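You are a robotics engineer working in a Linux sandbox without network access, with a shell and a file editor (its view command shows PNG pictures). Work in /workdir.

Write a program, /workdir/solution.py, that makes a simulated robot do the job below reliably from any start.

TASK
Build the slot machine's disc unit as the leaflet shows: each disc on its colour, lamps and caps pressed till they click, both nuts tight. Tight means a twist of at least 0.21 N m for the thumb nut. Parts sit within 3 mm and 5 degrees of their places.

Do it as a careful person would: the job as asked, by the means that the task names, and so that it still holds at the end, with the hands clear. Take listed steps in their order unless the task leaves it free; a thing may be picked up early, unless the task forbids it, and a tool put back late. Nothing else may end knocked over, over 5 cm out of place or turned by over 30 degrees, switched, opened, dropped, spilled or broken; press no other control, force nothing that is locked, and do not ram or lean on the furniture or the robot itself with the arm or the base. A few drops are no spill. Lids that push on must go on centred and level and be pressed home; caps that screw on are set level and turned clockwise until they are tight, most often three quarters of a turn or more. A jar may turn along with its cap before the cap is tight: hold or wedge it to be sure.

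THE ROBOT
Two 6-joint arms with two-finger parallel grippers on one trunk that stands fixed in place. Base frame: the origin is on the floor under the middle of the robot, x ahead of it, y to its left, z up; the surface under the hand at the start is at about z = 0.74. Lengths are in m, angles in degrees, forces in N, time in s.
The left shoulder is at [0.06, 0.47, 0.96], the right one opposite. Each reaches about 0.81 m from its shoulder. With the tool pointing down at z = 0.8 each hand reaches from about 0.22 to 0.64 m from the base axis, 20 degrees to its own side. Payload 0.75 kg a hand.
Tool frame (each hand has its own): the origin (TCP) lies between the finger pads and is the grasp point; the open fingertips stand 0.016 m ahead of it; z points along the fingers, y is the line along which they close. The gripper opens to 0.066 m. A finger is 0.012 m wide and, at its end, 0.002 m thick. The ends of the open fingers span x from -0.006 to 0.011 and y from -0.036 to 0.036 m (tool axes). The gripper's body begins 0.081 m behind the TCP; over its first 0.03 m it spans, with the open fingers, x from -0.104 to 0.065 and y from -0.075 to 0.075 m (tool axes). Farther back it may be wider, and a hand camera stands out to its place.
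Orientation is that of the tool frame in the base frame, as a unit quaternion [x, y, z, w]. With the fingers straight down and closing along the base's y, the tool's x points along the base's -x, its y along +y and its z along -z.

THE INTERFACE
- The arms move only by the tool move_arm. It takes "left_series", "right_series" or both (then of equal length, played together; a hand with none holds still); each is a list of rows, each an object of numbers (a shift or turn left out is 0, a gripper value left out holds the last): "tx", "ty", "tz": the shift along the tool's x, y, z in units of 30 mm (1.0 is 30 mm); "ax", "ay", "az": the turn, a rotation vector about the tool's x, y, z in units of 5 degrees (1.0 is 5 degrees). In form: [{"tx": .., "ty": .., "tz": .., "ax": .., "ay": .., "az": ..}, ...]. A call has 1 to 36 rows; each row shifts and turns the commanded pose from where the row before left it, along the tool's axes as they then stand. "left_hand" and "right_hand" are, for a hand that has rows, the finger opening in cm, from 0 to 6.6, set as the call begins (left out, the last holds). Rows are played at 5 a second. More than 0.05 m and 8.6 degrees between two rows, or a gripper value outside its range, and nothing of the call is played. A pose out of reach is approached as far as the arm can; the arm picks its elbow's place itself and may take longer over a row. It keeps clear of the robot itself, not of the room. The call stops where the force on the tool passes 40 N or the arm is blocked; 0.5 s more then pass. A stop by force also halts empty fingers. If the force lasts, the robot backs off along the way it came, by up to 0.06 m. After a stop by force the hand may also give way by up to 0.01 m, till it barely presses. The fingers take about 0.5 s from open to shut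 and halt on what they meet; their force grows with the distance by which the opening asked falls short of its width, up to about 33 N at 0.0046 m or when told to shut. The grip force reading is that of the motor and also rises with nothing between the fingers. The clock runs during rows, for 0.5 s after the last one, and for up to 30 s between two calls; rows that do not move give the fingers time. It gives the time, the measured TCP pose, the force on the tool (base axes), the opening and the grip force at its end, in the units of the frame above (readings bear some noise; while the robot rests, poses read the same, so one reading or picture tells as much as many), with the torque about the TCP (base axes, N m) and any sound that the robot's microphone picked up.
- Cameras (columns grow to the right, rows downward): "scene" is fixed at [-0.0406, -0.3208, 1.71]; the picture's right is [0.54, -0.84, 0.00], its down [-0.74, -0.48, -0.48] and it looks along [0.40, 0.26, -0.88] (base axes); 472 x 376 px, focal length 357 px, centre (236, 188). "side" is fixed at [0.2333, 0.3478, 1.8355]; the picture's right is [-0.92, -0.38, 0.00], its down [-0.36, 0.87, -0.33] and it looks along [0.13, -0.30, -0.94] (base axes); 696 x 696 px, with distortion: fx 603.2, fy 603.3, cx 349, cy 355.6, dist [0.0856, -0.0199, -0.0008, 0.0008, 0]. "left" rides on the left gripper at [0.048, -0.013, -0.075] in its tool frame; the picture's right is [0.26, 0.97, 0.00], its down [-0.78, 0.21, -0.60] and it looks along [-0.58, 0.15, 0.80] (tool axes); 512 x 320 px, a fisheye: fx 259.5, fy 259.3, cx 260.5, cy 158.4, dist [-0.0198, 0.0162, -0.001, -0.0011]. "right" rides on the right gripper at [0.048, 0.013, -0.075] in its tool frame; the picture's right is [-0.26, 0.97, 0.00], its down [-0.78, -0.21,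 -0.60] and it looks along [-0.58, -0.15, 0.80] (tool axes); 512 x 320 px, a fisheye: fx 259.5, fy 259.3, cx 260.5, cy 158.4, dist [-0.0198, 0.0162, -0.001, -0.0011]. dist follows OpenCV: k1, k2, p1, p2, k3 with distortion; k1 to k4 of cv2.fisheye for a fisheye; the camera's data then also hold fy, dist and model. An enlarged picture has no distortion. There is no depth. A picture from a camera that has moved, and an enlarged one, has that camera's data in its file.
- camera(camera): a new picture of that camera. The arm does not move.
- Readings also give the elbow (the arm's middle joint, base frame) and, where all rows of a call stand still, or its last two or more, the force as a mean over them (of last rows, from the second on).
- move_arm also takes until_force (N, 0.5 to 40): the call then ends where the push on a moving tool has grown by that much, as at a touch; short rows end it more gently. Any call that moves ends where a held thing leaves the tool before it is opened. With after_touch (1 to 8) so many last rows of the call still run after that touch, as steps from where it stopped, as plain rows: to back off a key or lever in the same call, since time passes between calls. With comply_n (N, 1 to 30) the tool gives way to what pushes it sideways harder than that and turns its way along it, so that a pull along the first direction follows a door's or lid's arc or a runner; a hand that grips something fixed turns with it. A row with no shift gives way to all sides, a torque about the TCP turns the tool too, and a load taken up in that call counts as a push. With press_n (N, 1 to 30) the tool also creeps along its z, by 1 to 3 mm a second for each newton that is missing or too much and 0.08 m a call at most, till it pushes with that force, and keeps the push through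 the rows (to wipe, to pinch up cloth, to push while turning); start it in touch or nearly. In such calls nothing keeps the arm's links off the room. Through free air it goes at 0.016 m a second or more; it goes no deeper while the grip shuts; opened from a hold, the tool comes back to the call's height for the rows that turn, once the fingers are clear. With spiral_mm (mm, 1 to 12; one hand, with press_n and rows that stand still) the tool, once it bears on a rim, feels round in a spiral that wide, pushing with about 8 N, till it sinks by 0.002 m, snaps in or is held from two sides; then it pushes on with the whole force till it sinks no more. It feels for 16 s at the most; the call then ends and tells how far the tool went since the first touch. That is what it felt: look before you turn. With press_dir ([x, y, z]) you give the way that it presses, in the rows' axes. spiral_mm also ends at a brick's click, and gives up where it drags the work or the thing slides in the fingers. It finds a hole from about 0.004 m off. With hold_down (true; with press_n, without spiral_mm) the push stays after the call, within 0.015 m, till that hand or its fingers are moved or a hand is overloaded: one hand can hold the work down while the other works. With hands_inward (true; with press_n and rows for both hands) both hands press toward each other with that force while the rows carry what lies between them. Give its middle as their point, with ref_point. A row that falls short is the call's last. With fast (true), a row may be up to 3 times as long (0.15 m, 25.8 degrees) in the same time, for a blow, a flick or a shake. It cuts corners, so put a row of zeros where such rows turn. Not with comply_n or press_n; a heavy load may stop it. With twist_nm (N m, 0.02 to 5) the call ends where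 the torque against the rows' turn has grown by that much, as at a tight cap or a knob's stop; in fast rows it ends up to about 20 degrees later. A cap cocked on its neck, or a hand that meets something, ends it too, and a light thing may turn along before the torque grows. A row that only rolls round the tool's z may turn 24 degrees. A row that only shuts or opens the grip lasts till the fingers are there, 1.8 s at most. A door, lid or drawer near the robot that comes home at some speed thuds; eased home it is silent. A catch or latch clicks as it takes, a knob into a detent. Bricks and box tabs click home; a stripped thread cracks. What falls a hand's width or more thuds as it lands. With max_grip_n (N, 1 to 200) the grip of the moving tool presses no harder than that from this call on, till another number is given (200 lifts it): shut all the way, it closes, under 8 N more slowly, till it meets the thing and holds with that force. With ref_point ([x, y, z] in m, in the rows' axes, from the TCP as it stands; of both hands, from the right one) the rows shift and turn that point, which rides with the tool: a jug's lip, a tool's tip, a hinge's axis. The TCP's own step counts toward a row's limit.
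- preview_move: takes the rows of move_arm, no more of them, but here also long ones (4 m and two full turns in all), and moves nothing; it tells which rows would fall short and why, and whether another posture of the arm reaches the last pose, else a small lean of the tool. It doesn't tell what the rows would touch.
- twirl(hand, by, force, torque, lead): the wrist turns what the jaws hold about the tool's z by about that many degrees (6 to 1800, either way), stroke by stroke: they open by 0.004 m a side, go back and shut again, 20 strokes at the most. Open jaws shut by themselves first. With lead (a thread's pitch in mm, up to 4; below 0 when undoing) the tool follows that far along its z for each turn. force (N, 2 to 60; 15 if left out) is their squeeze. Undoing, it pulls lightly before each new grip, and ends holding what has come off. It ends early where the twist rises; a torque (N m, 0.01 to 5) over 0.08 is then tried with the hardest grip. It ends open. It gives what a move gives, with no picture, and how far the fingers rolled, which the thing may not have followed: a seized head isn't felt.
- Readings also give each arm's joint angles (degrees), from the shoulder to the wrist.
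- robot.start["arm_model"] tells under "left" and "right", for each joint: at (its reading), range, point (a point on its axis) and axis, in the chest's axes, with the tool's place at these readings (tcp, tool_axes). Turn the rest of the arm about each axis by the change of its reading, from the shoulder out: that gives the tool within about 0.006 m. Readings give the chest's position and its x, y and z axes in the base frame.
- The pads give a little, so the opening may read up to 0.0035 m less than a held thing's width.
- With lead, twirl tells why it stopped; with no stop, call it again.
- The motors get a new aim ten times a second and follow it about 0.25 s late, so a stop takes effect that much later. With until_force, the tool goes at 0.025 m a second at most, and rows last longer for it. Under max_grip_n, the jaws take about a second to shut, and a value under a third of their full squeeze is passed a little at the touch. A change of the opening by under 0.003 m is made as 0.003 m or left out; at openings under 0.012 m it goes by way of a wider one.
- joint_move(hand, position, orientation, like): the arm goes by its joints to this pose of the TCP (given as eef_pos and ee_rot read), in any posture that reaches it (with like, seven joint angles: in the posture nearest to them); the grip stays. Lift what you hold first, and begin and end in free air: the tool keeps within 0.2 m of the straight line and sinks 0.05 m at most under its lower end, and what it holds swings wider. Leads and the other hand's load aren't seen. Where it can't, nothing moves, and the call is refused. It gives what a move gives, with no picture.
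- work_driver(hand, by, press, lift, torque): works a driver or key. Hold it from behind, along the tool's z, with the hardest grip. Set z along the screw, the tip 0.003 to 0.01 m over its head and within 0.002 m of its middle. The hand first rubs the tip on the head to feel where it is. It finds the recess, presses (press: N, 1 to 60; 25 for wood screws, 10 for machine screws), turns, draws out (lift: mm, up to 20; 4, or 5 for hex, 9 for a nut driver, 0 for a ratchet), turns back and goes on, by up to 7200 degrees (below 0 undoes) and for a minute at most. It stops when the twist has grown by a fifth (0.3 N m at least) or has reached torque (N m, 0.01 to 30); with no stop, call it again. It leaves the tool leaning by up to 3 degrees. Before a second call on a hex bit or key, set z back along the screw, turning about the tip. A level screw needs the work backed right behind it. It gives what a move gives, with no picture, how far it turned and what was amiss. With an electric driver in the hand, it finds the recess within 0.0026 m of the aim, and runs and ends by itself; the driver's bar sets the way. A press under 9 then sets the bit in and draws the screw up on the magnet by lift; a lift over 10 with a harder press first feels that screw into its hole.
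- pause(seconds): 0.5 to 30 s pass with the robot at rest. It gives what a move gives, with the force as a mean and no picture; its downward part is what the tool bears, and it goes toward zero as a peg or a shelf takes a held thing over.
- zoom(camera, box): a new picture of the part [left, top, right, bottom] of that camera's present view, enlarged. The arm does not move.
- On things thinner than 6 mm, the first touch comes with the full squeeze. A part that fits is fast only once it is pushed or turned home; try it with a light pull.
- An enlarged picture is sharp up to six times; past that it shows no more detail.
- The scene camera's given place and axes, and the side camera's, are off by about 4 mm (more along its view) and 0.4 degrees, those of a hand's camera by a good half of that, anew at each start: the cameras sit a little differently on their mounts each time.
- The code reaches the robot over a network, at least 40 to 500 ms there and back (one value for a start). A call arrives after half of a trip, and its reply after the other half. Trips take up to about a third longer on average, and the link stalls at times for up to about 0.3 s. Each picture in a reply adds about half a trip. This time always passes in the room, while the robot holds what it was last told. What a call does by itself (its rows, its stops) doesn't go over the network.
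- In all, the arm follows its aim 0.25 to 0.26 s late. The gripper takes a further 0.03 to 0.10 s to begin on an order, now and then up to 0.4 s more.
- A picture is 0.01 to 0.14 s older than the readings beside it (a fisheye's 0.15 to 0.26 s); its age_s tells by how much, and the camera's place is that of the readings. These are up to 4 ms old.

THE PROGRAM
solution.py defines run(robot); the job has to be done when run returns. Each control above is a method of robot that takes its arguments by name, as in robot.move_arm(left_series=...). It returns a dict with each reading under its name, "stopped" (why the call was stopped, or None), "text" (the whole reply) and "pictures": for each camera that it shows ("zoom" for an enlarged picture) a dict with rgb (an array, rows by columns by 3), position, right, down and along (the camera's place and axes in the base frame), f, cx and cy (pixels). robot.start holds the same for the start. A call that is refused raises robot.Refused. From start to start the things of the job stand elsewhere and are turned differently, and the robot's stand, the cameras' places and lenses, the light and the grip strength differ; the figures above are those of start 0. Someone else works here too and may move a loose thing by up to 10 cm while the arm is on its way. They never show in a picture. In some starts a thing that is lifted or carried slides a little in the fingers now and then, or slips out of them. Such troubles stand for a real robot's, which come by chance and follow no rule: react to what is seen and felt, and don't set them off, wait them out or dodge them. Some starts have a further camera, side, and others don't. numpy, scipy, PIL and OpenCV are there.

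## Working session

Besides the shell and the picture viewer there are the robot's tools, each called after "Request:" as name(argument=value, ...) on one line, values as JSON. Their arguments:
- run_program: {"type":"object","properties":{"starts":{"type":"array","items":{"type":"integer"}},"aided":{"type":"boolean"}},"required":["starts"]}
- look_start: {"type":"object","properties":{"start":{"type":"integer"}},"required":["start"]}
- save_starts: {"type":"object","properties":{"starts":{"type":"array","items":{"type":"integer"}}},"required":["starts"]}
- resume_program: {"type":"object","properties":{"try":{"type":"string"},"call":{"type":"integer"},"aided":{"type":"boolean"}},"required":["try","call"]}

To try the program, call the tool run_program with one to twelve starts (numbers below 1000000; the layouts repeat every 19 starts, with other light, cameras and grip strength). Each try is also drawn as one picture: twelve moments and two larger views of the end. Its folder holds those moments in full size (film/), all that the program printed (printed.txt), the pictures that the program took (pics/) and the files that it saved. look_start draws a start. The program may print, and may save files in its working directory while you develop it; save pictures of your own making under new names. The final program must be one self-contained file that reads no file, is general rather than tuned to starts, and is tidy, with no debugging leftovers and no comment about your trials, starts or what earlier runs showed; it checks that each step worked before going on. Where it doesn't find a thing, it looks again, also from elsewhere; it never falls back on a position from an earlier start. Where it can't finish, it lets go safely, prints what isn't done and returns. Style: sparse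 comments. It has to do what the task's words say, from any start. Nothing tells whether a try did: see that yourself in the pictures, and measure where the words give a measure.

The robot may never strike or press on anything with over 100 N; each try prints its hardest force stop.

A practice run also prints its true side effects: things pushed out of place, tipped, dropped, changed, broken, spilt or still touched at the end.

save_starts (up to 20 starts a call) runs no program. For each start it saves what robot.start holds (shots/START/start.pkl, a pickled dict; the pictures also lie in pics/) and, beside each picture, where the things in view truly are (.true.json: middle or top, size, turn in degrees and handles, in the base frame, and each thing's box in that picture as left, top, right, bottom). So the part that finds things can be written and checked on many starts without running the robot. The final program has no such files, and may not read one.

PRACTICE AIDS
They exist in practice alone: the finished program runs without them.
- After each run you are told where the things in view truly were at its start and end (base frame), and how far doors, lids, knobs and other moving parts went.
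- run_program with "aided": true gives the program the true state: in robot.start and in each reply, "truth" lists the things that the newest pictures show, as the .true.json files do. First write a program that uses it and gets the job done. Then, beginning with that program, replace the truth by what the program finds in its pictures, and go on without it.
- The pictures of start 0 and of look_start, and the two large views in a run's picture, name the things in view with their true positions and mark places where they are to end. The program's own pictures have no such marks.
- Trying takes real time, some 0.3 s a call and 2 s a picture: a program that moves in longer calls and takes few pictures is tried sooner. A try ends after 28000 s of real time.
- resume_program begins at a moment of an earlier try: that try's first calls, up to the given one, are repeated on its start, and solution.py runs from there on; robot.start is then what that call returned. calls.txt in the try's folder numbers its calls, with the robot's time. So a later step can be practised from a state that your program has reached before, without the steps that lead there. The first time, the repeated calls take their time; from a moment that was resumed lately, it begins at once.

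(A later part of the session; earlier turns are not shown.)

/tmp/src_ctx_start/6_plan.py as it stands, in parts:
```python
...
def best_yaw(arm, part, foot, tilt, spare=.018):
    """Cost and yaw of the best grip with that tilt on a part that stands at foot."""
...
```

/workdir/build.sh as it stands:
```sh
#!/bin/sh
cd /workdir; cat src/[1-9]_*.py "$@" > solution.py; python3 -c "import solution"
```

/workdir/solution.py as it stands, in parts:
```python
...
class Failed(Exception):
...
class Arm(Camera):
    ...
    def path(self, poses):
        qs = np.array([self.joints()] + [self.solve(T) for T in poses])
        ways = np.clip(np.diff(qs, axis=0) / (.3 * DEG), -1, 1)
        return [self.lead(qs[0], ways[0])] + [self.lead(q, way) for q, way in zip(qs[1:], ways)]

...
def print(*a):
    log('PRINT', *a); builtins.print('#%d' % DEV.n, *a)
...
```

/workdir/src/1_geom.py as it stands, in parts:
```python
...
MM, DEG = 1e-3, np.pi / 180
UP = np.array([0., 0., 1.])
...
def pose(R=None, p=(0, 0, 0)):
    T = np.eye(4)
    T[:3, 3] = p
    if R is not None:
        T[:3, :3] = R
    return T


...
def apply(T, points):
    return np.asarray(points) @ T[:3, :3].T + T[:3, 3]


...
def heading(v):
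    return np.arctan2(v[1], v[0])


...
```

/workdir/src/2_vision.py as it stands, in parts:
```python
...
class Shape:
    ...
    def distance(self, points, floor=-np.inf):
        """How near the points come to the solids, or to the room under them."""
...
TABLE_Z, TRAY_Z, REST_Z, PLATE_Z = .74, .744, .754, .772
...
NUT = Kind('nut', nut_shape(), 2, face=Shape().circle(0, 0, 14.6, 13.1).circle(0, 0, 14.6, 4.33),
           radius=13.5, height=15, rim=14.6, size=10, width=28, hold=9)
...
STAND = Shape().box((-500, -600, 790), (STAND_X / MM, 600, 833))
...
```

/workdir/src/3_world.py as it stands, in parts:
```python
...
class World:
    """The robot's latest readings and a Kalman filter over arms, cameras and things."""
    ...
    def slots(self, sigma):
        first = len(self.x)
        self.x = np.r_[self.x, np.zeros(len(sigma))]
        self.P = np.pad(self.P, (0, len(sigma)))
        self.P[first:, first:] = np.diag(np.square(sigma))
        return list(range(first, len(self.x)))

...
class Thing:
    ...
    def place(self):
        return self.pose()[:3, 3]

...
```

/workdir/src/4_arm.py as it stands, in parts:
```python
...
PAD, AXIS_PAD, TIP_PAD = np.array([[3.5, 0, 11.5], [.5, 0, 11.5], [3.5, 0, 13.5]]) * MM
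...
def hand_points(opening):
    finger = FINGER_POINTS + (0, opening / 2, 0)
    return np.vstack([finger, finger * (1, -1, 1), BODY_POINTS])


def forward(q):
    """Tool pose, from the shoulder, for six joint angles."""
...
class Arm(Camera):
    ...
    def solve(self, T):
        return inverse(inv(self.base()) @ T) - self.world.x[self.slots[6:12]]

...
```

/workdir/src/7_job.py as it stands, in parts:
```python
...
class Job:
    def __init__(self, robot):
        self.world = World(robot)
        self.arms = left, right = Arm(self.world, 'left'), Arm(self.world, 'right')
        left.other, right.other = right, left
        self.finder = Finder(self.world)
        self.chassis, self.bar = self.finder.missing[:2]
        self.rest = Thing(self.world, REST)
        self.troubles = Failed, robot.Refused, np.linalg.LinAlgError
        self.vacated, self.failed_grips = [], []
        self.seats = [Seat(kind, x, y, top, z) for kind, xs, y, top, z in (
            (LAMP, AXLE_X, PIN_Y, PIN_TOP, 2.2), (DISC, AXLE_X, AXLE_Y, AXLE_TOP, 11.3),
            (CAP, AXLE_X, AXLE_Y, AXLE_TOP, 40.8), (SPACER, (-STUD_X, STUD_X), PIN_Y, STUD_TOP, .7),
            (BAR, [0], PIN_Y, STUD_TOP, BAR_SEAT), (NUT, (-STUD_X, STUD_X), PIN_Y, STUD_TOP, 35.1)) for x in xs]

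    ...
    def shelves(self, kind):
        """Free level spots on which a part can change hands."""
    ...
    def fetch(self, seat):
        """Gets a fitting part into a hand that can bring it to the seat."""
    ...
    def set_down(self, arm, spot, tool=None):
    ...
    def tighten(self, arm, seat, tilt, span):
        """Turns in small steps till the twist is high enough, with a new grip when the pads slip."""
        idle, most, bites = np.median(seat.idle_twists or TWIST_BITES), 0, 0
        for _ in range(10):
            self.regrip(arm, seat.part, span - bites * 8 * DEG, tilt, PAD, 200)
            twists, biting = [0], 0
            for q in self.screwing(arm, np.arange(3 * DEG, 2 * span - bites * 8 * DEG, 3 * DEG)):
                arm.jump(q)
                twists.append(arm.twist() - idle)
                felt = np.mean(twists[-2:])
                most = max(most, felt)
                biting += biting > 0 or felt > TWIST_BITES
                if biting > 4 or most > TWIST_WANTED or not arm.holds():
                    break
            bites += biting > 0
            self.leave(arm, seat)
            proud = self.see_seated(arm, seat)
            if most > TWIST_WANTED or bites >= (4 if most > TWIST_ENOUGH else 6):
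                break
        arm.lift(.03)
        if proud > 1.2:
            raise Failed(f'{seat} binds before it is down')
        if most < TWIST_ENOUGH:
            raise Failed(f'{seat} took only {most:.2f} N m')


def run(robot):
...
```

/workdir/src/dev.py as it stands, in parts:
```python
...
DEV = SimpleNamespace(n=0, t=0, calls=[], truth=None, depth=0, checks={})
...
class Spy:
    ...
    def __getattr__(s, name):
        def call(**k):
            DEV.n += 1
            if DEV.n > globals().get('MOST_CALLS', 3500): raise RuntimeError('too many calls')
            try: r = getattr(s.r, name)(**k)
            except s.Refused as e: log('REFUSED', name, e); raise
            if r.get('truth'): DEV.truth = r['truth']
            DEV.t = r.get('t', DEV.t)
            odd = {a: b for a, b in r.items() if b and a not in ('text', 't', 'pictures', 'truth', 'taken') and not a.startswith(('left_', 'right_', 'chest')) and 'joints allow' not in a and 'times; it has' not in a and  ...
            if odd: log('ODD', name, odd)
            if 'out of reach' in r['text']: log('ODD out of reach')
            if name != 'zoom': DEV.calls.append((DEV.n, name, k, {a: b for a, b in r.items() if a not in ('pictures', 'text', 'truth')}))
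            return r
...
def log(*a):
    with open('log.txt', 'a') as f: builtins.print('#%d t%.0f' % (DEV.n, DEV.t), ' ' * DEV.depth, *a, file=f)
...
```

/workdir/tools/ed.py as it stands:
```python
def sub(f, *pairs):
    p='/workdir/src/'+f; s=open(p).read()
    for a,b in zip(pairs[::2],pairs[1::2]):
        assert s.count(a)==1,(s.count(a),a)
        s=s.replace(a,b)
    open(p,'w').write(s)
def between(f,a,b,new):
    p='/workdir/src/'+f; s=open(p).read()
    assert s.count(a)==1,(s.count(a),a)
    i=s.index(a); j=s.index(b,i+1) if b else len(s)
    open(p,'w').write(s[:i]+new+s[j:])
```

```bash
cd /workdir && python3 - <<'EOF'
import sys; sys.path.insert(0,'tools')
from ed import *
sub('7_job.py',"Failed, robot.Refused, np.linalg.LinAlgError","Failed, robot.Refused, ValueError, IndexError, cv2.error",
"""            raise Failed(f'{seat} took only {most:.2f} N m')
""","""            raise Failed(f'{seat} took only {most:.2f} N m')
        print(f'Nut tightened with {most:.2f} N m.')
""")
EOF
python3 - <<'EOF'
p='/workdir/src/7_job.py'; s=open(p).read().rstrip()+'\n'; open(p,'w').write(s)
EOF
./build.sh; awk 'length>120' solution.py; grep -n -i "truth\|open(\|pickle\|imwrite\|trial\|debug\|TODO" solution.py; grep -n "start" solution.py; python3 - <<'EOF'
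import re
s=open('/workdir/solution.py').read()
print(len(s.splitlines()),'lines; triple blanks',len(re.findall(r'\n\n\n\n',s)),'trailing ws',len(re.findall(r' +\n',s)),[m[-30:] for m in re.findall(r'[^\n]\n\n?(?:def|class) \w+',s)])
EOF
tail -12 solution.py; cp solution.py /tmp/final_v1.py
```

```text
441:        self.robot, self.reading = robot, robot.start
616:        self.lens = View(self, world.robot.start['pictures'][name])
979:        self.cameras = [Camera(world, name) for name in ('scene', 'side') if name in world.robot.start['pictures']]
1873 lines; triple blanks 0 trailing ws 0 ['y\n\ndef ry', ')\n\nclass Shape', 's\n\nclass View', 'e\n\nclass World']
            raise Failed(f'{seat} took only {most:.2f} N m')
        print(f'Nut tightened with {most:.2f} N m.')


def run(robot):
    job = Job(robot)
    left = list(job.seats)
    if job.attempt(job.survey):
        while left and job.attempt(job.mount, left[0]):
            left.pop(0)
    job.free_hands()
    print('Not done: ' + '; '.join(map(str, left)) if left else 'The disc unit is built.')
```

Request:
run_program(starts=[1012,1013,1014,1015,1016,1017,1018,1019,1020,1021,1022,1023])

```text
start 1012: the program ran to its end; ended at 1192 s after 886 calls; force stops 0; side effects: none; picture: runs/036_start1012/film.png
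truly, at the start (base frame, m): disc chassis middle [0.414, 0.052, 0.781], turned -100.0 degrees; fruit disc middle [0.36, 0.477, 0.755], turned -115.0 degrees; fruit disc middle [0.459, 0.383, 0.755], turned -73.0 degrees; fruit disc middle [0.65, 0.367, 0.755], turned -138.0 degrees; window bar middle [0.258, 0.042, 0.757], turned -107.0 degrees; spacer middle [0.416, -0.246, 0.758], turned -89.0 degrees; spacer middle [0.418, -0.35, 0.758], turned -89.0 degrees; lamp middle [0.516, -0.244, 0.753], turned -89.0 degrees; hub cap middle [0.466, -0.245, 0.752], turned -89.0 degrees; lamp middle [0.517, -0.296, 0.753], turned -89.0 degrees; hub cap middle [0.467, -0.297, 0.752], turned -89.0 degrees; lamp middle [0.518, -0.348, 0.753], turned -89.0 degrees; hub cap middle [0.468, -0.349, 0.752], turned -89.0 degrees; thumb nut middle [0.366, -0.247, 0.751], turned -89.0 degrees; thumb nut middle [0.368, -0.351, 0.751], turned -89.0 degrees; wooden rest middle [0.258, 0.042, 0.747], turned -107.0 degrees
truly, at the end (base frame, m): disc chassis middle [0.411, 0.052, 0.781], turned -99.0 degrees; fruit disc middle [0.431, 0.161, 0.798], turned -152.0 degrees; fruit disc middle [0.414, 0.051, 0.798], turned -116.0 degrees; fruit disc middle [0.398, -0.057, 0.798], turned -169.0 degrees; window bar middle [0.381, 0.056, 0.804], turned -99.0 degrees; spacer middle [0.353, -0.126, 0.787], turned -79.0 degrees; spacer middle [0.409, 0.24, 0.787], turned -9.0 degrees; lamp middle [0.398, 0.166, 0.783], turned -3.0 degrees; hub cap middle [0.414, 0.052, 0.822], turned -106.0 degrees; lamp middle [0.381, 0.057, 0.783], turned -6.0 degrees; hub cap middle [0.398, -0.057, 0.822], turned -61.0 degrees; lamp middle [0.364, -0.052, 0.783], turned -68.0 degrees; hub cap middle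 [0.431, 0.161, 0.822], turned -9.0 degrees; thumb nut middle [0.409, 0.24, 0.814], turned -33.0 degrees; thumb nut middle [0.353, -0.126, 0.814], turned -33.0 degrees; parts tray middle [0.442, -0.298, 0.746], turned -89.0 degrees
Trouble: the blue disc has slipped
Nut tightened with 0.32 N m.
Nut tightened with 0.33 N m.
The disc unit is built.

start 1013: the program ran to its end; ended at 1397 s after 882 calls; force stops 0; side effects: none; picture: runs/036_start1013/film.png
truly, at the start (base frame, m): disc chassis middle [0.472, -0.058, 0.781], turned -83.0 degrees; fruit disc middle [0.248, 0.373, 0.755], turned -151.0 degrees; fruit disc middle [0.267, 0.222, 0.755], turned -55.0 degrees; fruit disc middle [0.545, 0.363, 0.755], turned -132.0 degrees; window bar middle [0.311, -0.106, 0.757], turned -77.0 degrees; spacer middle [0.5, -0.361, 0.758], turned -90.0 degrees; spacer middle [0.5, -0.465, 0.758], turned -90.0 degrees; lamp middle [0.6, -0.362, 0.753], turned -90.0 degrees; hub cap middle [0.55, -0.361, 0.752], turned -90.0 degrees; lamp middle [0.6, -0.414, 0.753], turned -90.0 degrees; hub cap middle [0.55, -0.413, 0.752], turned -90.0 degrees; lamp middle [0.6, -0.466, 0.753], turned -90.0 degrees; hub cap middle [0.55, -0.465, 0.752], turned -90.0 degrees; thumb nut middle [0.45, -0.361, 0.751], turned -90.0 degrees; thumb nut middle [0.45, -0.465, 0.751], turned -90.0 degrees; wooden rest middle [0.311, -0.106, 0.747], turned -77.0 degrees
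truly, at the end (base frame, m): disc chassis middle [0.471, -0.058, 0.781], turned -83.0 degrees; fruit disc middle [0.461, 0.052, 0.798], turned -69.0 degrees; fruit disc middle [0.474, -0.058, 0.798], turned -12.0 degrees; fruit disc middle [0.487, -0.167, 0.798], turned 147.0 degrees; window bar middle [0.44, -0.061, 0.804], turned -84.0 degrees; spacer middle [0.419, 0.123, 0.787], turned -19.0 degrees; spacer middle [0.462, -0.245, 0.787], turned -63.0 degrees; lamp middle [0.428, 0.048, 0.783], turned -78.0 degrees; hub cap middle [0.474, -0.057, 0.822], turned -42.0 degrees; lamp middle [0.453, -0.171, 0.783], turned -76.0 degrees; hub cap middle [0.461, 0.052, 0.822], turned 0.0 degrees; lamp middle [0.44, -0.061, 0.783], turned -43.0 degrees; hub cap middle [0.487, -0.167, 0.822], turned -52.0 degrees; thumb nut middle [0.419, 0.123, 0.814], turned -7.0 degrees; thumb nut middle [0.461, -0.245, 0.814], turned -39.0 degrees; parts tray middle [0.525, -0.413, 0.746], turned -90.0 degrees
Nut tightened with 0.32 N m.
Nut tightened with 0.31 N m.
The disc unit is built.

start 1014: the program ran to its end; ended at 1327 s after 938 calls; force stops 0; side effects: none; picture: runs/036_start1014/film.png
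truly, at the start (base frame, m): disc chassis middle [0.493, 0.049, 0.781], turned -98.0 degrees; fruit disc middle [0.54, 0.521, 0.755], turned 116.0 degrees; fruit disc middle [0.457, 0.363, 0.755], turned -58.0 degrees; fruit disc middle [0.668, 0.346, 0.755], turned -28.0 degrees; window bar middle [0.287, 0.039, 0.757], turned -101.0 degrees; spacer middle [0.389, -0.282, 0.758], turned -103.0 degrees; spacer middle [0.366, -0.383, 0.758], turned -103.0 degrees; lamp middle [0.486, -0.304, 0.753], turned -103.0 degrees; hub cap middle [0.438, -0.293, 0.752], turned -103.0 degrees; lamp middle [0.475, -0.354, 0.753], turned -103.0 degrees; hub cap middle [0.426, -0.344, 0.752], turned -103.0 degrees; lamp middle [0.464, -0.405, 0.753], turned -103.0 degrees; hub cap middle [0.415, -0.394, 0.752], turned -103.0 degrees; thumb nut middle [0.34, -0.271, 0.751], turned -103.0 degrees; thumb nut middle [0.317, -0.373, 0.751], turned -103.0 degrees; wooden rest middle [0.287, 0.039, 0.747], turned -101.0 degrees
truly, at the end (base frame, m): disc chassis middle [0.493, 0.05, 0.781], turned -98.0 degrees; fruit disc middle [0.51, 0.158, 0.798], turned 78.0 degrees; fruit disc middle [0.496, 0.049, 0.798], turned -42.0 degrees; fruit disc middle [0.481, -0.06, 0.798], turned -36.0 degrees; window bar middle [0.461, 0.054, 0.804], turned -98.0 degrees; spacer middle [0.486, 0.237, 0.787], turned -30.0 degrees; spacer middle [0.437, -0.13, 0.787], turned -86.0 degrees; lamp middle [0.447, -0.055, 0.783], turned -94.0 degrees; hub cap middle [0.481, -0.06, 0.822], turned -22.0 degrees; lamp middle [0.462, 0.054, 0.783], turned -110.0 degrees; hub cap middle [0.51, 0.158, 0.822], turned -24.0 degrees; lamp middle [0.476, 0.163, 0.783], turned -16.0 degrees; hub cap middle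 [0.496, 0.049, 0.822], turned -118.0 degrees; thumb nut middle [0.487, 0.237, 0.814], turned 48.0 degrees; thumb nut middle [0.437, -0.13, 0.814], turned -63.0 degrees; parts tray middle [0.402, -0.338, 0.746], turned -103.0 degrees
Trouble: the lamp is not where it was
Nut tightened with 0.32 N m.
Nut tightened with 0.34 N m.
The disc unit is built.

start 1015: the program ran to its end; ended at 1446 s after 1169 calls; force stops 0; side effects: none; picture: runs/036_start1015/film.png
truly, at the start (base frame, m): disc chassis middle [0.531, 0.072, 0.781], turned 73.0 degrees; fruit disc middle [0.515, 0.448, 0.755], turned -95.0 degrees; fruit disc middle [0.391, 0.338, 0.755], turned -78.0 degrees; fruit disc middle [0.661, 0.381, 0.755], turned 119.0 degrees; window bar middle [0.365, 0.049, 0.757], turned -100.0 degrees; spacer middle [0.372, -0.248, 0.758], turned -109.0 degrees; spacer middle [0.338, -0.347, 0.758], turned -109.0 degrees; lamp middle [0.467, -0.281, 0.753], turned -109.0 degrees; hub cap middle [0.42, -0.265, 0.752], turned -109.0 degrees; lamp middle [0.45, -0.33, 0.753], turned -109.0 degrees; hub cap middle [0.403, -0.314, 0.752], turned -109.0 degrees; lamp middle [0.433, -0.379, 0.753], turned -109.0 degrees; hub cap middle [0.386, -0.363, 0.752], turned -109.0 degrees; thumb nut middle [0.325, -0.232, 0.751], turned -109.0 degrees; thumb nut middle [0.291, -0.33, 0.751], turned -109.0 degrees; wooden rest middle [0.365, 0.049, 0.747], turned -100.0 degrees
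truly, at the end (base frame, m): disc chassis middle [0.527, 0.074, 0.781], turned 74.0 degrees; fruit disc middle [0.494, -0.031, 0.798], turned -95.0 degrees; fruit disc middle [0.524, 0.075, 0.798], turned -34.0 degrees; fruit disc middle [0.554, 0.181, 0.798], turned 67.0 degrees; window bar middle [0.557, 0.066, 0.804], turned -106.0 degrees; spacer middle [0.507, -0.112, 0.787], turned -59.0 degrees; spacer middle [0.607, 0.244, 0.787], turned -35.0 degrees; lamp middle [0.527, -0.04, 0.783], turned -1.0 degrees; hub cap middle [0.494, -0.031, 0.822], turned -32.0 degrees; lamp middle [0.557, 0.066, 0.783], turned -5.0 degrees; hub cap middle [0.554, 0.181, 0.822], turned -48.0 degrees; lamp middle [0.587, 0.172, 0.783], turned -19.0 degrees; hub cap middle [0.524, 0.075, 0.822], turned -116.0 degrees; thumb nut middle [0.506, -0.112, 0.814], turned -91.0 degrees; thumb nut middle [0.607, 0.244, 0.814], turned -17.0 degrees; parts tray middle [0.379, -0.306, 0.746], turned -109.0 degrees
Trouble: the blue disc is not where it was
Trouble: the hand does not get to the cap
Nut tightened with 0.37 N m.
Nut tightened with 0.33 N m.
The disc unit is built.

start 1016: the program ran to its end; ended at 1269 s after 861 calls; force stops 0; side effects: none; picture: runs/036_start1016/film.png
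truly, at the start (base frame, m): disc chassis middle [0.474, 0.023, 0.781], turned -98.0 degrees; fruit disc middle [0.3, 0.458, 0.755], turned 107.0 degrees; fruit disc middle [0.374, 0.312, 0.755], turned 93.0 degrees; fruit disc middle [0.615, 0.343, 0.755], turned -134.0 degrees; window bar middle [0.298, 0.037, 0.757], turned -96.0 degrees; spacer middle [0.441, -0.281, 0.758], turned -93.0 degrees; spacer middle [0.435, -0.384, 0.758], turned -93.0 degrees; lamp middle [0.541, -0.286, 0.753], turned -93.0 degrees; hub cap middle [0.491, -0.283, 0.752], turned -93.0 degrees; lamp middle [0.538, -0.338, 0.753], turned -93.0 degrees; hub cap middle [0.488, -0.335, 0.752], turned -93.0 degrees; lamp middle [0.535, -0.39, 0.753], turned -93.0 degrees; hub cap middle [0.485, -0.387, 0.752], turned -93.0 degrees; thumb nut middle [0.391, -0.278, 0.751], turned -93.0 degrees; thumb nut middle [0.385, -0.381, 0.751], turned -93.0 degrees; parts tray middle [0.463, -0.334, 0.746], turned -93.0 degrees
truly, at the end (base frame, m): disc chassis middle [0.47, 0.022, 0.781], turned -98.0 degrees; fruit disc middle [0.488, 0.131, 0.798], turned 74.0 degrees; fruit disc middle [0.473, 0.022, 0.798], turned 132.0 degrees; fruit disc middle [0.459, -0.087, 0.798], turned -124.0 degrees; window bar middle [0.439, 0.026, 0.804], turned -98.0 degrees; spacer middle [0.415, -0.157, 0.787], turned -91.0 degrees; spacer middle [0.464, 0.209, 0.787], turned -11.0 degrees; lamp middle [0.439, 0.026, 0.783], turned -106.0 degrees; hub cap middle [0.459, -0.088, 0.822], turned -73.0 degrees; lamp middle [0.425, -0.083, 0.783], turned -79.0 degrees; hub cap middle [0.473, 0.021, 0.822], turned 2.0 degrees; lamp middle [0.454, 0.135, 0.783], turned -2.0 degrees; hub cap middle [0.488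, 0.13, 0.822], turned -15.0 degrees; thumb nut middle [0.464, 0.209, 0.814], turned 40.0 degrees; thumb nut middle [0.415, -0.158, 0.814], turned -44.0 degrees; parts tray middle [0.463, -0.334, 0.746], turned -93.0 degrees
Nut tightened with 0.33 N m.
Nut tightened with 0.36 N m.
The disc unit is built.

start 1017: the program ran to its end; ended at 1126 s after 804 calls; force stops 1, the hardest at 40 N; side effects: none; picture: runs/036_start1017/film.png
truly, at the start (base frame, m): disc chassis middle [0.413, -0.095, 0.781], turned -96.0 degrees; fruit disc middle [0.338, 0.409, 0.755], turned -156.0 degrees; fruit disc middle [0.353, 0.267, 0.755], turned -92.0 degrees; fruit disc middle [0.611, 0.157, 0.755], turned -110.0 degrees; window bar middle [0.254, -0.072, 0.757], turned -92.0 degrees; spacer middle [0.344, -0.368, 0.758], turned -103.0 degrees; spacer middle [0.32, -0.469, 0.758], turned -103.0 degrees; lamp middle [0.441, -0.391, 0.753], turned -103.0 degrees; hub cap middle [0.393, -0.38, 0.752], turned -103.0 degrees; lamp middle [0.43, -0.442, 0.753], turned -103.0 degrees; hub cap middle [0.381, -0.43, 0.752], turned -103.0 degrees; lamp middle [0.418, -0.492, 0.753], turned -103.0 degrees; hub cap middle [0.369, -0.481, 0.752], turned -103.0 degrees; thumb nut middle [0.295, -0.357, 0.751], turned -103.0 degrees; thumb nut middle [0.272, -0.458, 0.751], turned -103.0 degrees; wooden rest middle [0.254, -0.072, 0.747], turned -92.0 degrees
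truly, at the end (base frame, m): disc chassis middle [0.412, -0.095, 0.781], turned -96.0 degrees; fruit disc middle [0.428, 0.014, 0.798], turned 91.0 degrees; fruit disc middle [0.415, -0.096, 0.798], turned -163.0 degrees; fruit disc middle [0.403, -0.204, 0.798], turned -172.0 degrees; window bar middle [0.382, -0.091, 0.804], turned -96.0 degrees; spacer middle [0.402, 0.093, 0.787], turned -9.0 degrees; spacer middle [0.36, -0.275, 0.787], turned -72.0 degrees; lamp middle [0.393, 0.018, 0.783], turned -14.0 degrees; hub cap middle [0.427, 0.014, 0.822], turned -6.0 degrees; lamp middle [0.369, -0.201, 0.783], turned -89.0 degrees; hub cap middle [0.415, -0.095, 0.822], turned -65.0 degrees; lamp middle [0.381, -0.091, 0.783], turned -81.0 degrees; hub cap middle [0.403, -0.204, 0.822], turned -66.0 degrees; thumb nut middle [0.402, 0.092, 0.814], turned -26.0 degrees; thumb nut middle [0.361, -0.275, 0.814], turned -48.0 degrees; parts tray middle [0.357, -0.424, 0.746], turned -103.0 degrees
Nut tightened with 0.33 N m.
Nut tightened with 0.33 N m.
The disc unit is built.

start 1018: the program ran to its end; ended at 1262 s after 867 calls; force stops 0; side effects: none; picture: runs/036_start1018/film.png
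truly, at the start (base frame, m): disc chassis middle [0.498, 0.004, 0.781], turned -95.0 degrees; fruit disc middle [0.316, 0.47, 0.755], turned -97.0 degrees; fruit disc middle [0.285, 0.235, 0.755], turned -59.0 degrees; fruit disc middle [0.538, 0.34, 0.755], turned -20.0 degrees; window bar middle [0.284, -0.049, 0.757], turned -80.0 degrees; spacer middle [0.537, -0.298, 0.758], turned -101.0 degrees; spacer middle [0.517, -0.4, 0.758], turned -101.0 degrees; lamp middle [0.635, -0.317, 0.753], turned -101.0 degrees; hub cap middle [0.586, -0.308, 0.752], turned -101.0 degrees; lamp middle [0.625, -0.368, 0.753], turned -101.0 degrees; hub cap middle [0.576, -0.359, 0.752], turned -101.0 degrees; lamp middle [0.615, -0.419, 0.753], turned -101.0 degrees; hub cap middle [0.566, -0.41, 0.752], turned -101.0 degrees; thumb nut middle [0.488, -0.289, 0.751], turned -101.0 degrees; thumb nut middle [0.468, -0.391, 0.751], turned -101.0 degrees; parts tray middle [0.551, -0.354, 0.746], turned -101.0 degrees
truly, at the end (base frame, m): disc chassis middle [0.498, 0.004, 0.781], turned -95.0 degrees; fruit disc middle [0.51, 0.114, 0.798], turned -60.0 degrees; fruit disc middle [0.5, 0.004, 0.798], turned 1.0 degrees; fruit disc middle [0.491, -0.105, 0.798], turned -95.0 degrees; window bar middle [0.466, 0.008, 0.804], turned -95.0 degrees; spacer middle [0.45, -0.178, 0.787], turned -82.0 degrees; spacer middle [0.483, 0.192, 0.787], turned -11.0 degrees; lamp middle [0.467, 0.007, 0.783], turned -66.0 degrees; hub cap middle [0.501, 0.004, 0.822], turned -26.0 degrees; lamp middle [0.457, -0.103, 0.783], turned -68.0 degrees; hub cap middle [0.51, 0.114, 0.822], turned -20.0 degrees; lamp middle [0.476, 0.117, 0.783], turned -16.0 degrees; hub cap middle [0.491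, -0.105, 0.822], turned -69.0 degrees; thumb nut middle [0.483, 0.191, 0.814], turned -16.0 degrees; thumb nut middle [0.451, -0.177, 0.814], turned -49.0 degrees; parts tray middle [0.551, -0.354, 0.746], turned -101.0 degrees
Nut tightened with 0.36 N m.
Nut tightened with 0.36 N m.
The disc unit is built.

start 1019: the program ran to its end; ended at 1280 s after 927 calls; force stops 0; side effects: none; picture: runs/036_start1019/film.png
truly, at the start (base frame, m): disc chassis middle [0.418, -0.034, 0.781], turned -94.0 degrees; fruit disc middle [0.524, 0.477, 0.755], turned 134.0 degrees; fruit disc middle [0.456, 0.339, 0.755], turned -5.0 degrees; fruit disc middle [0.679, 0.269, 0.755], turned -81.0 degrees; window bar middle [0.261, 0.011, 0.757], turned -106.0 degrees; spacer middle [0.275, -0.321, 0.758], turned -103.0 degrees; spacer middle [0.252, -0.422, 0.758], turned -103.0 degrees; lamp middle [0.373, -0.343, 0.753], turned -103.0 degrees; hub cap middle [0.324, -0.332, 0.752], turned -103.0 degrees; lamp middle [0.361, -0.394, 0.753], turned -103.0 degrees; hub cap middle [0.312, -0.383, 0.752], turned -103.0 degrees; lamp middle [0.349, -0.445, 0.753], turned -103.0 degrees; hub cap middle [0.301, -0.433, 0.752], turned -103.0 degrees; thumb nut middle [0.227, -0.309, 0.751], turned -103.0 degrees; thumb nut middle [0.203, -0.411, 0.751], turned -103.0 degrees; wooden rest middle [0.261, 0.011, 0.747], turned -106.0 degrees
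truly, at the end (base frame, m): disc chassis middle [0.414, -0.034, 0.781], turned -94.0 degrees; fruit disc middle [0.425, 0.076, 0.798], turned 87.0 degrees; fruit disc middle [0.417, -0.034, 0.798], turned 16.0 degrees; fruit disc middle [0.41, -0.144, 0.798], turned -82.0 degrees; window bar middle [0.383, -0.031, 0.804], turned -94.0 degrees; spacer middle [0.395, 0.153, 0.787], turned -61.0 degrees; spacer middle [0.371, -0.216, 0.787], turned -76.0 degrees; lamp middle [0.39, 0.078, 0.783], turned -128.0 degrees; hub cap middle [0.424, 0.076, 0.822], turned -134.0 degrees; lamp middle [0.383, -0.031, 0.783], turned -92.0 degrees; hub cap middle [0.417, -0.034, 0.822], turned -158.0 degrees; lamp middle [0.376, -0.141, 0.783], turned -93.0 degrees; hub cap middle [0.41, -0.144, 0.822], turned -70.0 degrees; thumb nut middle [0.395, 0.153, 0.814], turned -23.0 degrees; thumb nut middle [0.371, -0.216, 0.814], turned -39.0 degrees; parts tray middle [0.288, -0.377, 0.746], turned -103.0 degrees
Trouble: the chassis is not where it was
Trouble: the chassis is not where it was
Trouble: the chassis is not where it was
Nut tightened with 0.33 N m.
Trouble: the nut has slipped
Nut tightened with 0.33 N m.
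The disc unit is built.

start 1020: the program ran to its end; ended at 1529 s after 1088 calls; force stops 0; side effects: none; picture: runs/036_start1020/film.png
truly, at the start (base frame, m): disc chassis middle [0.493, -0.036, 0.781], turned -91.0 degrees; fruit disc middle [0.59, 0.46, 0.755], turned -60.0 degrees; fruit disc middle [0.519, 0.298, 0.755], turned -155.0 degrees; fruit disc middle [0.691, 0.246, 0.755], turned -71.0 degrees; window bar middle [0.337, -0.01, 0.757], turned -95.0 degrees; spacer middle [0.331, -0.325, 0.758], turned -101.0 degrees; spacer middle [0.311, -0.427, 0.758], turned -101.0 degrees; lamp middle [0.429, -0.345, 0.753], turned -101.0 degrees; hub cap middle [0.38, -0.335, 0.752], turned -101.0 degrees; lamp middle [0.419, -0.396, 0.753], turned -101.0 degrees; hub cap middle [0.37, -0.386, 0.752], turned -101.0 degrees; lamp middle [0.409, -0.447, 0.753], turned -101.0 degrees; hub cap middle [0.36, -0.437, 0.752], turned -101.0 degrees; thumb nut middle [0.282, -0.315, 0.751], turned -101.0 degrees; thumb nut middle [0.262, -0.417, 0.751], turned -101.0 degrees; wooden rest middle [0.337, -0.01, 0.747], turned -95.0 degrees
truly, at the end (base frame, m): disc chassis middle [0.492, -0.036, 0.781], turned -91.0 degrees; fruit disc middle [0.497, 0.074, 0.798], turned -66.0 degrees; fruit disc middle [0.496, -0.036, 0.798], turned -135.0 degrees; fruit disc middle [0.493, -0.145, 0.798], turned -166.0 degrees; window bar middle [0.462, -0.035, 0.804], turned -91.0 degrees; spacer middle [0.465, 0.15, 0.787], turned -35.0 degrees; spacer middle [0.458, -0.221, 0.787], turned -81.0 degrees; lamp middle [0.461, -0.035, 0.783], turned -16.0 degrees; hub cap middle [0.497, 0.074, 0.822], turned -104.0 degrees; lamp middle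 [0.459, -0.145, 0.783], turned -90.0 degrees; hub cap middle [0.495, -0.036, 0.822], turned 3.0 degrees; lamp middle [0.463, 0.075, 0.783], turned -11.0 degrees; hub cap middle [0.493, -0.146, 0.822], turned -75.0 degrees; thumb nut middle [0.465, 0.15, 0.814], turned -128.0 degrees; thumb nut middle [0.458, -0.22, 0.814], turned -55.0 degrees; parts tray middle [0.345, -0.381, 0.746], turned -101.0 degrees
Trouble: the red disc is not where it was
Trouble: the blue disc has slipped
Nut tightened with 0.25 N m.
Nut tightened with 0.30 N m.
The disc unit is built.

start 1021: the program ran to its end; ended at 1210 s after 808 calls; force stops 0; side effects: none; picture: runs/036_start1021/film.png
truly, at the start (base frame, m): disc chassis middle [0.361, 0.062, 0.781], turned -84.0 degrees; fruit disc middle [0.426, 0.504, 0.755], turned 99.0 degrees; fruit disc middle [0.25, 0.411, 0.755], turned 24.0 degrees; fruit disc middle [0.514, 0.381, 0.755], turned 6.0 degrees; window bar middle [0.22, 0.116, 0.757], turned -90.0 degrees; spacer middle [0.361, -0.283, 0.758], turned -50.0 degrees; spacer middle [0.427, -0.363, 0.758], turned -50.0 degrees; lamp middle [0.437, -0.219, 0.753], turned -50.0 degrees; hub cap middle [0.399, -0.251, 0.752], turned -50.0 degrees; lamp middle [0.471, -0.259, 0.753], turned -50.0 degrees; hub cap middle [0.432, -0.291, 0.752], turned -50.0 degrees; lamp middle [0.504, -0.299, 0.753], turned -50.0 degrees; hub cap middle [0.466, -0.331, 0.752], turned -50.0 degrees; thumb nut middle [0.322, -0.315, 0.751], turned -50.0 degrees; thumb nut middle [0.389, -0.395, 0.751], turned -50.0 degrees; wooden rest middle [0.22, 0.116, 0.747], turned -90.0 degrees
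truly, at the end (base frame, m): disc chassis middle [0.359, 0.062, 0.781], turned -84.0 degrees; fruit disc middle [0.351, 0.171, 0.798], turned 49.0 degrees; fruit disc middle [0.363, 0.062, 0.798], turned -57.0 degrees; fruit disc middle [0.374, -0.047, 0.798], turned 6.0 degrees; window bar middle [0.328, 0.059, 0.804], turned -84.0 degrees; spacer middle [0.348, -0.126, 0.787], turned -44.0 degrees; spacer middle [0.309, 0.243, 0.787], turned 78.0 degrees; lamp middle [0.34, -0.051, 0.783], turned -42.0 degrees; hub cap middle [0.374, -0.047, 0.822], turned -29.0 degrees; lamp middle [0.317, 0.168, 0.783], turned 36.0 degrees; hub cap middle [0.351, 0.172, 0.822], turned 35.0 degrees; lamp middle [0.329, 0.059, 0.783], turned 22.0 degrees; hub cap middle [0.362, 0.062, 0.822], turned 36.0 degrees; thumb nut middle [0.348, -0.125, 0.814], turned -8.0 degrees; thumb nut middle [0.309, 0.242, 0.814], turned -59.0 degrees; parts tray middle [0.413, -0.307, 0.746], turned -50.0 degrees
Nut tightened with 0.33 N m.
Nut tightened with 0.40 N m.
The disc unit is built.

start 1022: the program ran to its end; ended at 1016 s after 644 calls; force stops 0; side effects: none; picture: runs/036_start1022/film.png
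truly, at the start (base frame, m): disc chassis middle [0.402, -0.066, 0.781], turned -98.0 degrees; fruit disc middle [0.587, 0.323, 0.755], turned 78.0 degrees; fruit disc middle [0.401, 0.237, 0.755], turned -71.0 degrees; fruit disc middle [0.612, 0.183, 0.755], turned 88.0 degrees; window bar middle [0.251, -0.039, 0.757], turned -102.0 degrees; spacer middle [0.249, -0.323, 0.758], turned -92.0 degrees; spacer middle [0.246, -0.427, 0.758], turned -92.0 degrees; lamp middle [0.349, -0.326, 0.753], turned -92.0 degrees; hub cap middle [0.299, -0.324, 0.752], turned -92.0 degrees; lamp middle [0.347, -0.378, 0.753], turned -92.0 degrees; hub cap middle [0.297, -0.376, 0.752], turned -92.0 degrees; lamp middle [0.346, -0.429, 0.753], turned -92.0 degrees; hub cap middle [0.296, -0.428, 0.752], turned -92.0 degrees; thumb nut middle [0.199, -0.321, 0.751], turned -92.0 degrees; thumb nut middle [0.196, -0.425, 0.751], turned -92.0 degrees; wooden rest middle [0.251, -0.039, 0.747], turned -102.0 degrees
truly, at the end (base frame, m): disc chassis middle [0.402, -0.066, 0.781], turned -98.0 degrees; fruit disc middle [0.42, 0.043, 0.798], turned 43.0 degrees; fruit disc middle [0.405, -0.067, 0.798], turned -34.0 degrees; fruit disc middle [0.391, -0.175, 0.798], turned 104.0 degrees; window bar middle [0.37, -0.061, 0.804], turned -98.0 degrees; spacer middle [0.396, 0.122, 0.787], turned -143.0 degrees; spacer middle [0.346, -0.245, 0.787], turned -69.0 degrees; lamp middle [0.385, 0.047, 0.783], turned 15.0 degrees; hub cap middle [0.419, 0.043, 0.822], turned -8.0 degrees; lamp middle [0.371, -0.062, 0.783], turned -88.0 degrees; hub cap middle [0.405, -0.066, 0.822], turned -64.0 degrees; lamp middle [0.356, -0.171, 0.783], turned -86.0 degrees; hub cap middle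 [0.39, -0.175, 0.822], turned -61.0 degrees; thumb nut middle [0.199, -0.321, 0.751], turned -92.0 degrees; thumb nut middle [0.196, -0.425, 0.751], turned -92.0 degrees; parts tray middle [0.272, -0.375, 0.746], turned -92.0 degrees
Trouble: the blue disc is not where it was
Trouble: the right arm was stopped on its way
Trouble: the right arm was stopped on its way
Trouble: the right arm was stopped on its way
Trouble: the right arm was stopped on its way
Trouble: the right arm was stopped on its way
Trouble: the hand does not get to the nut
Trouble: the right arm was stopped on its way
Not done: the nut at -185 mm along the chassis; the nut at +185 mm along the chassis

start 1023: the program ran to its end; ended at 1546 s after 863 calls; force stops 0; side effects: none; picture: runs/036_start1023/film.png
truly, at the start (base frame, m): disc chassis middle [0.465, 0.082, 0.781], turned -90.0 degrees; fruit disc middle [0.346, 0.513, 0.755], turned -114.0 degrees; fruit disc middle [0.383, 0.371, 0.755], turned -37.0 degrees; fruit disc middle [0.602, 0.443, 0.755], turned 76.0 degrees; window bar middle [0.315, 0.078, 0.757], turned -92.0 degrees; spacer middle [0.41, -0.214, 0.758], turned -109.0 degrees; spacer middle [0.377, -0.313, 0.758], turned -109.0 degrees; lamp middle [0.505, -0.246, 0.753], turned -109.0 degrees; hub cap middle [0.457, -0.23, 0.752], turned -109.0 degrees; lamp middle [0.488, -0.295, 0.753], turned -109.0 degrees; hub cap middle [0.441, -0.28, 0.752], turned -109.0 degrees; lamp middle [0.472, -0.345, 0.753], turned -109.0 degrees; hub cap middle [0.424, -0.329, 0.752], turned -109.0 degrees; thumb nut middle [0.363, -0.198, 0.751], turned -109.0 degrees; thumb nut middle [0.33, -0.297, 0.751], turned -109.0 degrees; wooden rest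 middle [0.315, 0.078, 0.747], turned -92.0 degrees
truly, at the end (base frame, m): disc chassis middle [0.463, 0.082, 0.781], turned -90.0 degrees; fruit disc middle [0.465, 0.192, 0.798], turned -148.0 degrees; fruit disc middle [0.466, 0.082, 0.798], turned -66.0 degrees; fruit disc middle [0.467, -0.028, 0.798], turned 73.0 degrees; window bar middle [0.432, 0.082, 0.804], turned -90.0 degrees; spacer middle [0.431, 0.267, 0.787], turned -52.0 degrees; spacer middle [0.433, -0.104, 0.787], turned -106.0 degrees; lamp middle [0.432, 0.082, 0.783], turned -54.0 degrees; hub cap middle [0.467, -0.028, 0.822], turned -49.0 degrees; lamp middle [0.432, 0.192, 0.783], turned -31.0 degrees; hub cap middle [0.466, 0.192, 0.822], turned -47.0 degrees; lamp middle [0.433, -0.028, 0.783], turned -63.0 degrees; hub cap middle [0.466, 0.082, 0.822], turned -120.0 degrees; thumb nut middle [0.431, 0.267, 0.814], turned -50.0 degrees; thumb nut middle [0.433, -0.103, 0.814], turned -68.0 degrees; parts tray middle [0.417, -0.272, 0.746], turned -109.0 degrees
Nut tightened with 0.38 N m.
Trouble: the nut has slipped
Nut tightened with 0.37 N m.
The disc unit is built.
```

```bash
cd /workdir && cmp solution.py /tmp/final_v1.py; sed -n 585,644p runs/036_start1022/calls.txt | cut -c1-160 | awk '{printf "%s; ",$0}'; echo; ls runs/036_start1022/pics | grep png | tail -12 | tr '\n' ' '; grep -h "ODD" runs/033_start1003/log.txt | grep -v snap | cut -c1-300; grep -h ">pick right nut\|>grasp right nut" runs/033_start1003/log.txt
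```

```text
585 954.8 s move_arm; 586 955.9 s joint_move; 587 957.1 s joint_move; 588 957.5 s zoom; 589 958.9 s joint_move; 590 960.4 s move_arm; 591 961.5 s joint_move; 592 963.1 s move_arm; 593 964.3 s joint_move; 594 965.4 s joint_move; 595 966.9 s move_arm; 596 968.9 s move_arm; 597 970.4 s joint_move; 598 971.9 s move_arm; 599 973.8 s move_arm; 600 975.0 s zoom; 601 976.5 s joint_move; 602 978.0 s move_arm; 603 979.9 s move_arm; 604 981.5 s joint_move; 605 983.1 s move_arm; 606 985.2 s move_arm; 607 986.8 s joint_move; 608 988.3 s move_arm; 609 990.2 s move_arm; 610 991.4 s zoom; 611 998.1 s move_arm; 612 1008.1 s move_arm; 613 1009.3 s joint_move; 614 1015.4 s move_arm; 
570_zoom.png 576_zoom.png 582_zoom.png 583_zoom.png 589_zoom.png 590_zoom.png 604_zoom.png 605_zoom.png 625_zoom.png 648_zoom.png 672_zoom.png 695_zoom.png #508 t662   >pick right nut -0.262
#508 t662    >grasp right nut T [ 3.5  0.  11.5] 0.009 0.018
#657 t960   >pick right nut -0.349
#657 t960    >grasp right nut T [ 3.5  0.  11.5] 0.009 0.018
```

```bash
cd /workdir && python3 - <<'EOF'
import cv2,glob,numpy as np,os
fs=sorted(glob.glob('runs/036_start1022/pics/*.png'))[-6:]+sorted(glob.glob('runs/036_start1022/film/*.png'))[-2:]
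ims=[]
for f in fs:
    im=cv2.resize(cv2.imread(f),(280,280)); cv2.putText(im,os.path.basename(f),(2,14),0,.5,(0,255,255),1); ims.append(im)
cv2.imwrite('/tmp/v.png',np.vstack([np.hstack(ims[:4]),np.hstack(ims[4:])]))
EOF
```

```text
(no output)
```

View /tmp/v.png

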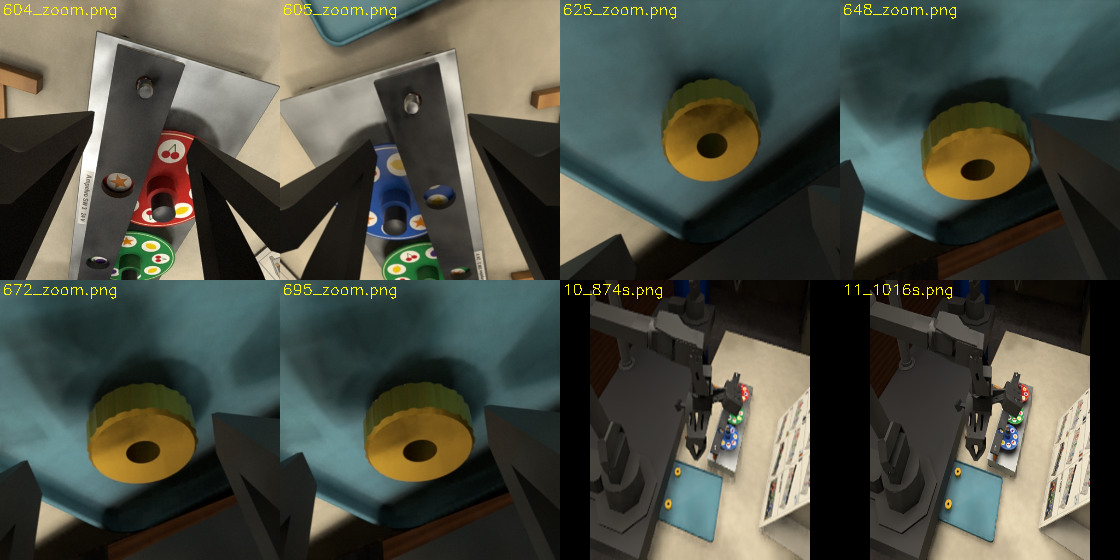

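```bash
cd /workdir && grep -h REFUSED runs/033_*/log.txt | cut -d' ' -f3- | sed 's/^ *//; s/[-0-9.]\+/N/g' | cut -c1-220 | sort | uniq -c; grep -c REFUSED runs/033_*/log.txt | cut -c15- | tr '\n' ' '; cat > /tmp/o.py <<'EOF'
MOST_CALLS = 300
_init = Job.__init__
def init(self, robot):
    _init(self, robot); self.seats = [s for s in self.seats if s.kind is NUT]
Job.__init__ = init
def mount_nut(self, seat):
    arm = self.fetch(seat); self.set_down(arm, min(self.shelves(NUT), key=lambda spot: best_yaw(arm, arm.load, spot, arm.tilt)[0] + 50 * (spot[2] < REST_Z))); seat.part = DEV.part
Job.mount_nut = mount_nut
_grasp = Job.grasp
def grasp(self, arm, part, R, *a):
    DEV.part = part; T = pose(R, part.place() + UP * .009 - R @ PAD)
    log('GRIP', part.place() * 1e3, 'yaw %.0f' % (heading(-R[:, 0]) / DEG), 'q', arm.solve(T) / DEG, 'off', self.world.x[arm.slots[6:12]] / DEG, 'stand true %.1f read %.1f' % tuple(1e3 * STAND.distance(apply(X, hand_points(.046))) for X in (T, pose(p=arm.shoulder) @ forward(arm.solve(T)))))
    return _grasp(self, arm, part, R, *a)
Job.grasp = grasp
_do = World.do
def do(self, control, **k):
    r = _do(self, control, **k)
    if r.get('stopped') or 'out of reach' in r['text']: log('TEXT', r['text'][:400].replace('\n', ' '))
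    return r
World.do = do
EOF
./build.sh src/dev.py /tmp/o.py
```

```text
1000/log.txt:0 1001/log.txt:0 1002/log.txt:0 1003/log.txt:0 1004/log.txt:0 1005/log.txt:0 1006/log.txt:0 1007/log.txt:0 1008/log.txt:0 1009/log.txt:0 1010/log.txt:0 1011/log.txt:0 
```

Request:
run_program(starts=[1022], aided=true)

```text
start 1022: the program ran to its end; ended at 250 s after 142 calls; force stops 0; side effects: none; picture: runs/037_start1022/film.png
truly, at the start (base frame, m): disc chassis middle [0.402, -0.066, 0.781], turned -98.0 degrees; fruit disc middle [0.587, 0.323, 0.755], turned 78.0 degrees; fruit disc middle [0.401, 0.237, 0.755], turned -71.0 degrees; fruit disc middle [0.612, 0.183, 0.755], turned 88.0 degrees; window bar middle [0.251, -0.039, 0.757], turned -102.0 degrees; spacer middle [0.249, -0.323, 0.758], turned -92.0 degrees; spacer middle [0.246, -0.427, 0.758], turned -92.0 degrees; lamp middle [0.349, -0.326, 0.753], turned -92.0 degrees; hub cap middle [0.299, -0.324, 0.752], turned -92.0 degrees; lamp middle [0.347, -0.378, 0.753], turned -92.0 degrees; hub cap middle [0.297, -0.376, 0.752], turned -92.0 degrees; lamp middle [0.346, -0.429, 0.753], turned -92.0 degrees; hub cap middle [0.296, -0.428, 0.752], turned -92.0 degrees; thumb nut middle [0.199, -0.321, 0.751], turned -92.0 degrees; thumb nut middle [0.196, -0.425, 0.751], turned -92.0 degrees; wooden rest middle [0.251, -0.039, 0.747], turned -102.0 degrees
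truly, at the end (base frame, m): disc chassis middle [0.402, -0.066, 0.781], turned -98.0 degrees; fruit disc middle [0.587, 0.323, 0.755], turned 78.0 degrees; fruit disc middle [0.401, 0.237, 0.755], turned -71.0 degrees; fruit disc middle [0.612, 0.183, 0.755], turned 88.0 degrees; window bar middle [0.251, -0.039, 0.757], turned -102.0 degrees; spacer middle [0.249, -0.323, 0.758], turned -92.0 degrees; spacer middle [0.246, -0.427, 0.758], turned -92.0 degrees; lamp middle [0.349, -0.326, 0.753], turned -92.0 degrees; hub cap middle [0.299, -0.324, 0.752], turned -92.0 degrees; lamp middle [0.347, -0.378, 0.753], turned -92.0 degrees; hub cap middle [0.297, -0.376, 0.752], turned -92.0 degrees; lamp middle [0.346, -0.429, 0.753], turned -92.0 degrees; hub cap middle [0.296, -0.428, 0.752], turned -92.0 degrees; thumb nut middle [0.282, 0.108, 0.767], turned -75.0 degrees; thumb nut middle [0.242, -0.08, 0.767], turned -30.0 degrees; parts tray middle [0.272, -0.375, 0.746], turned -92.0 degrees
#142 The disc unit is built.
```

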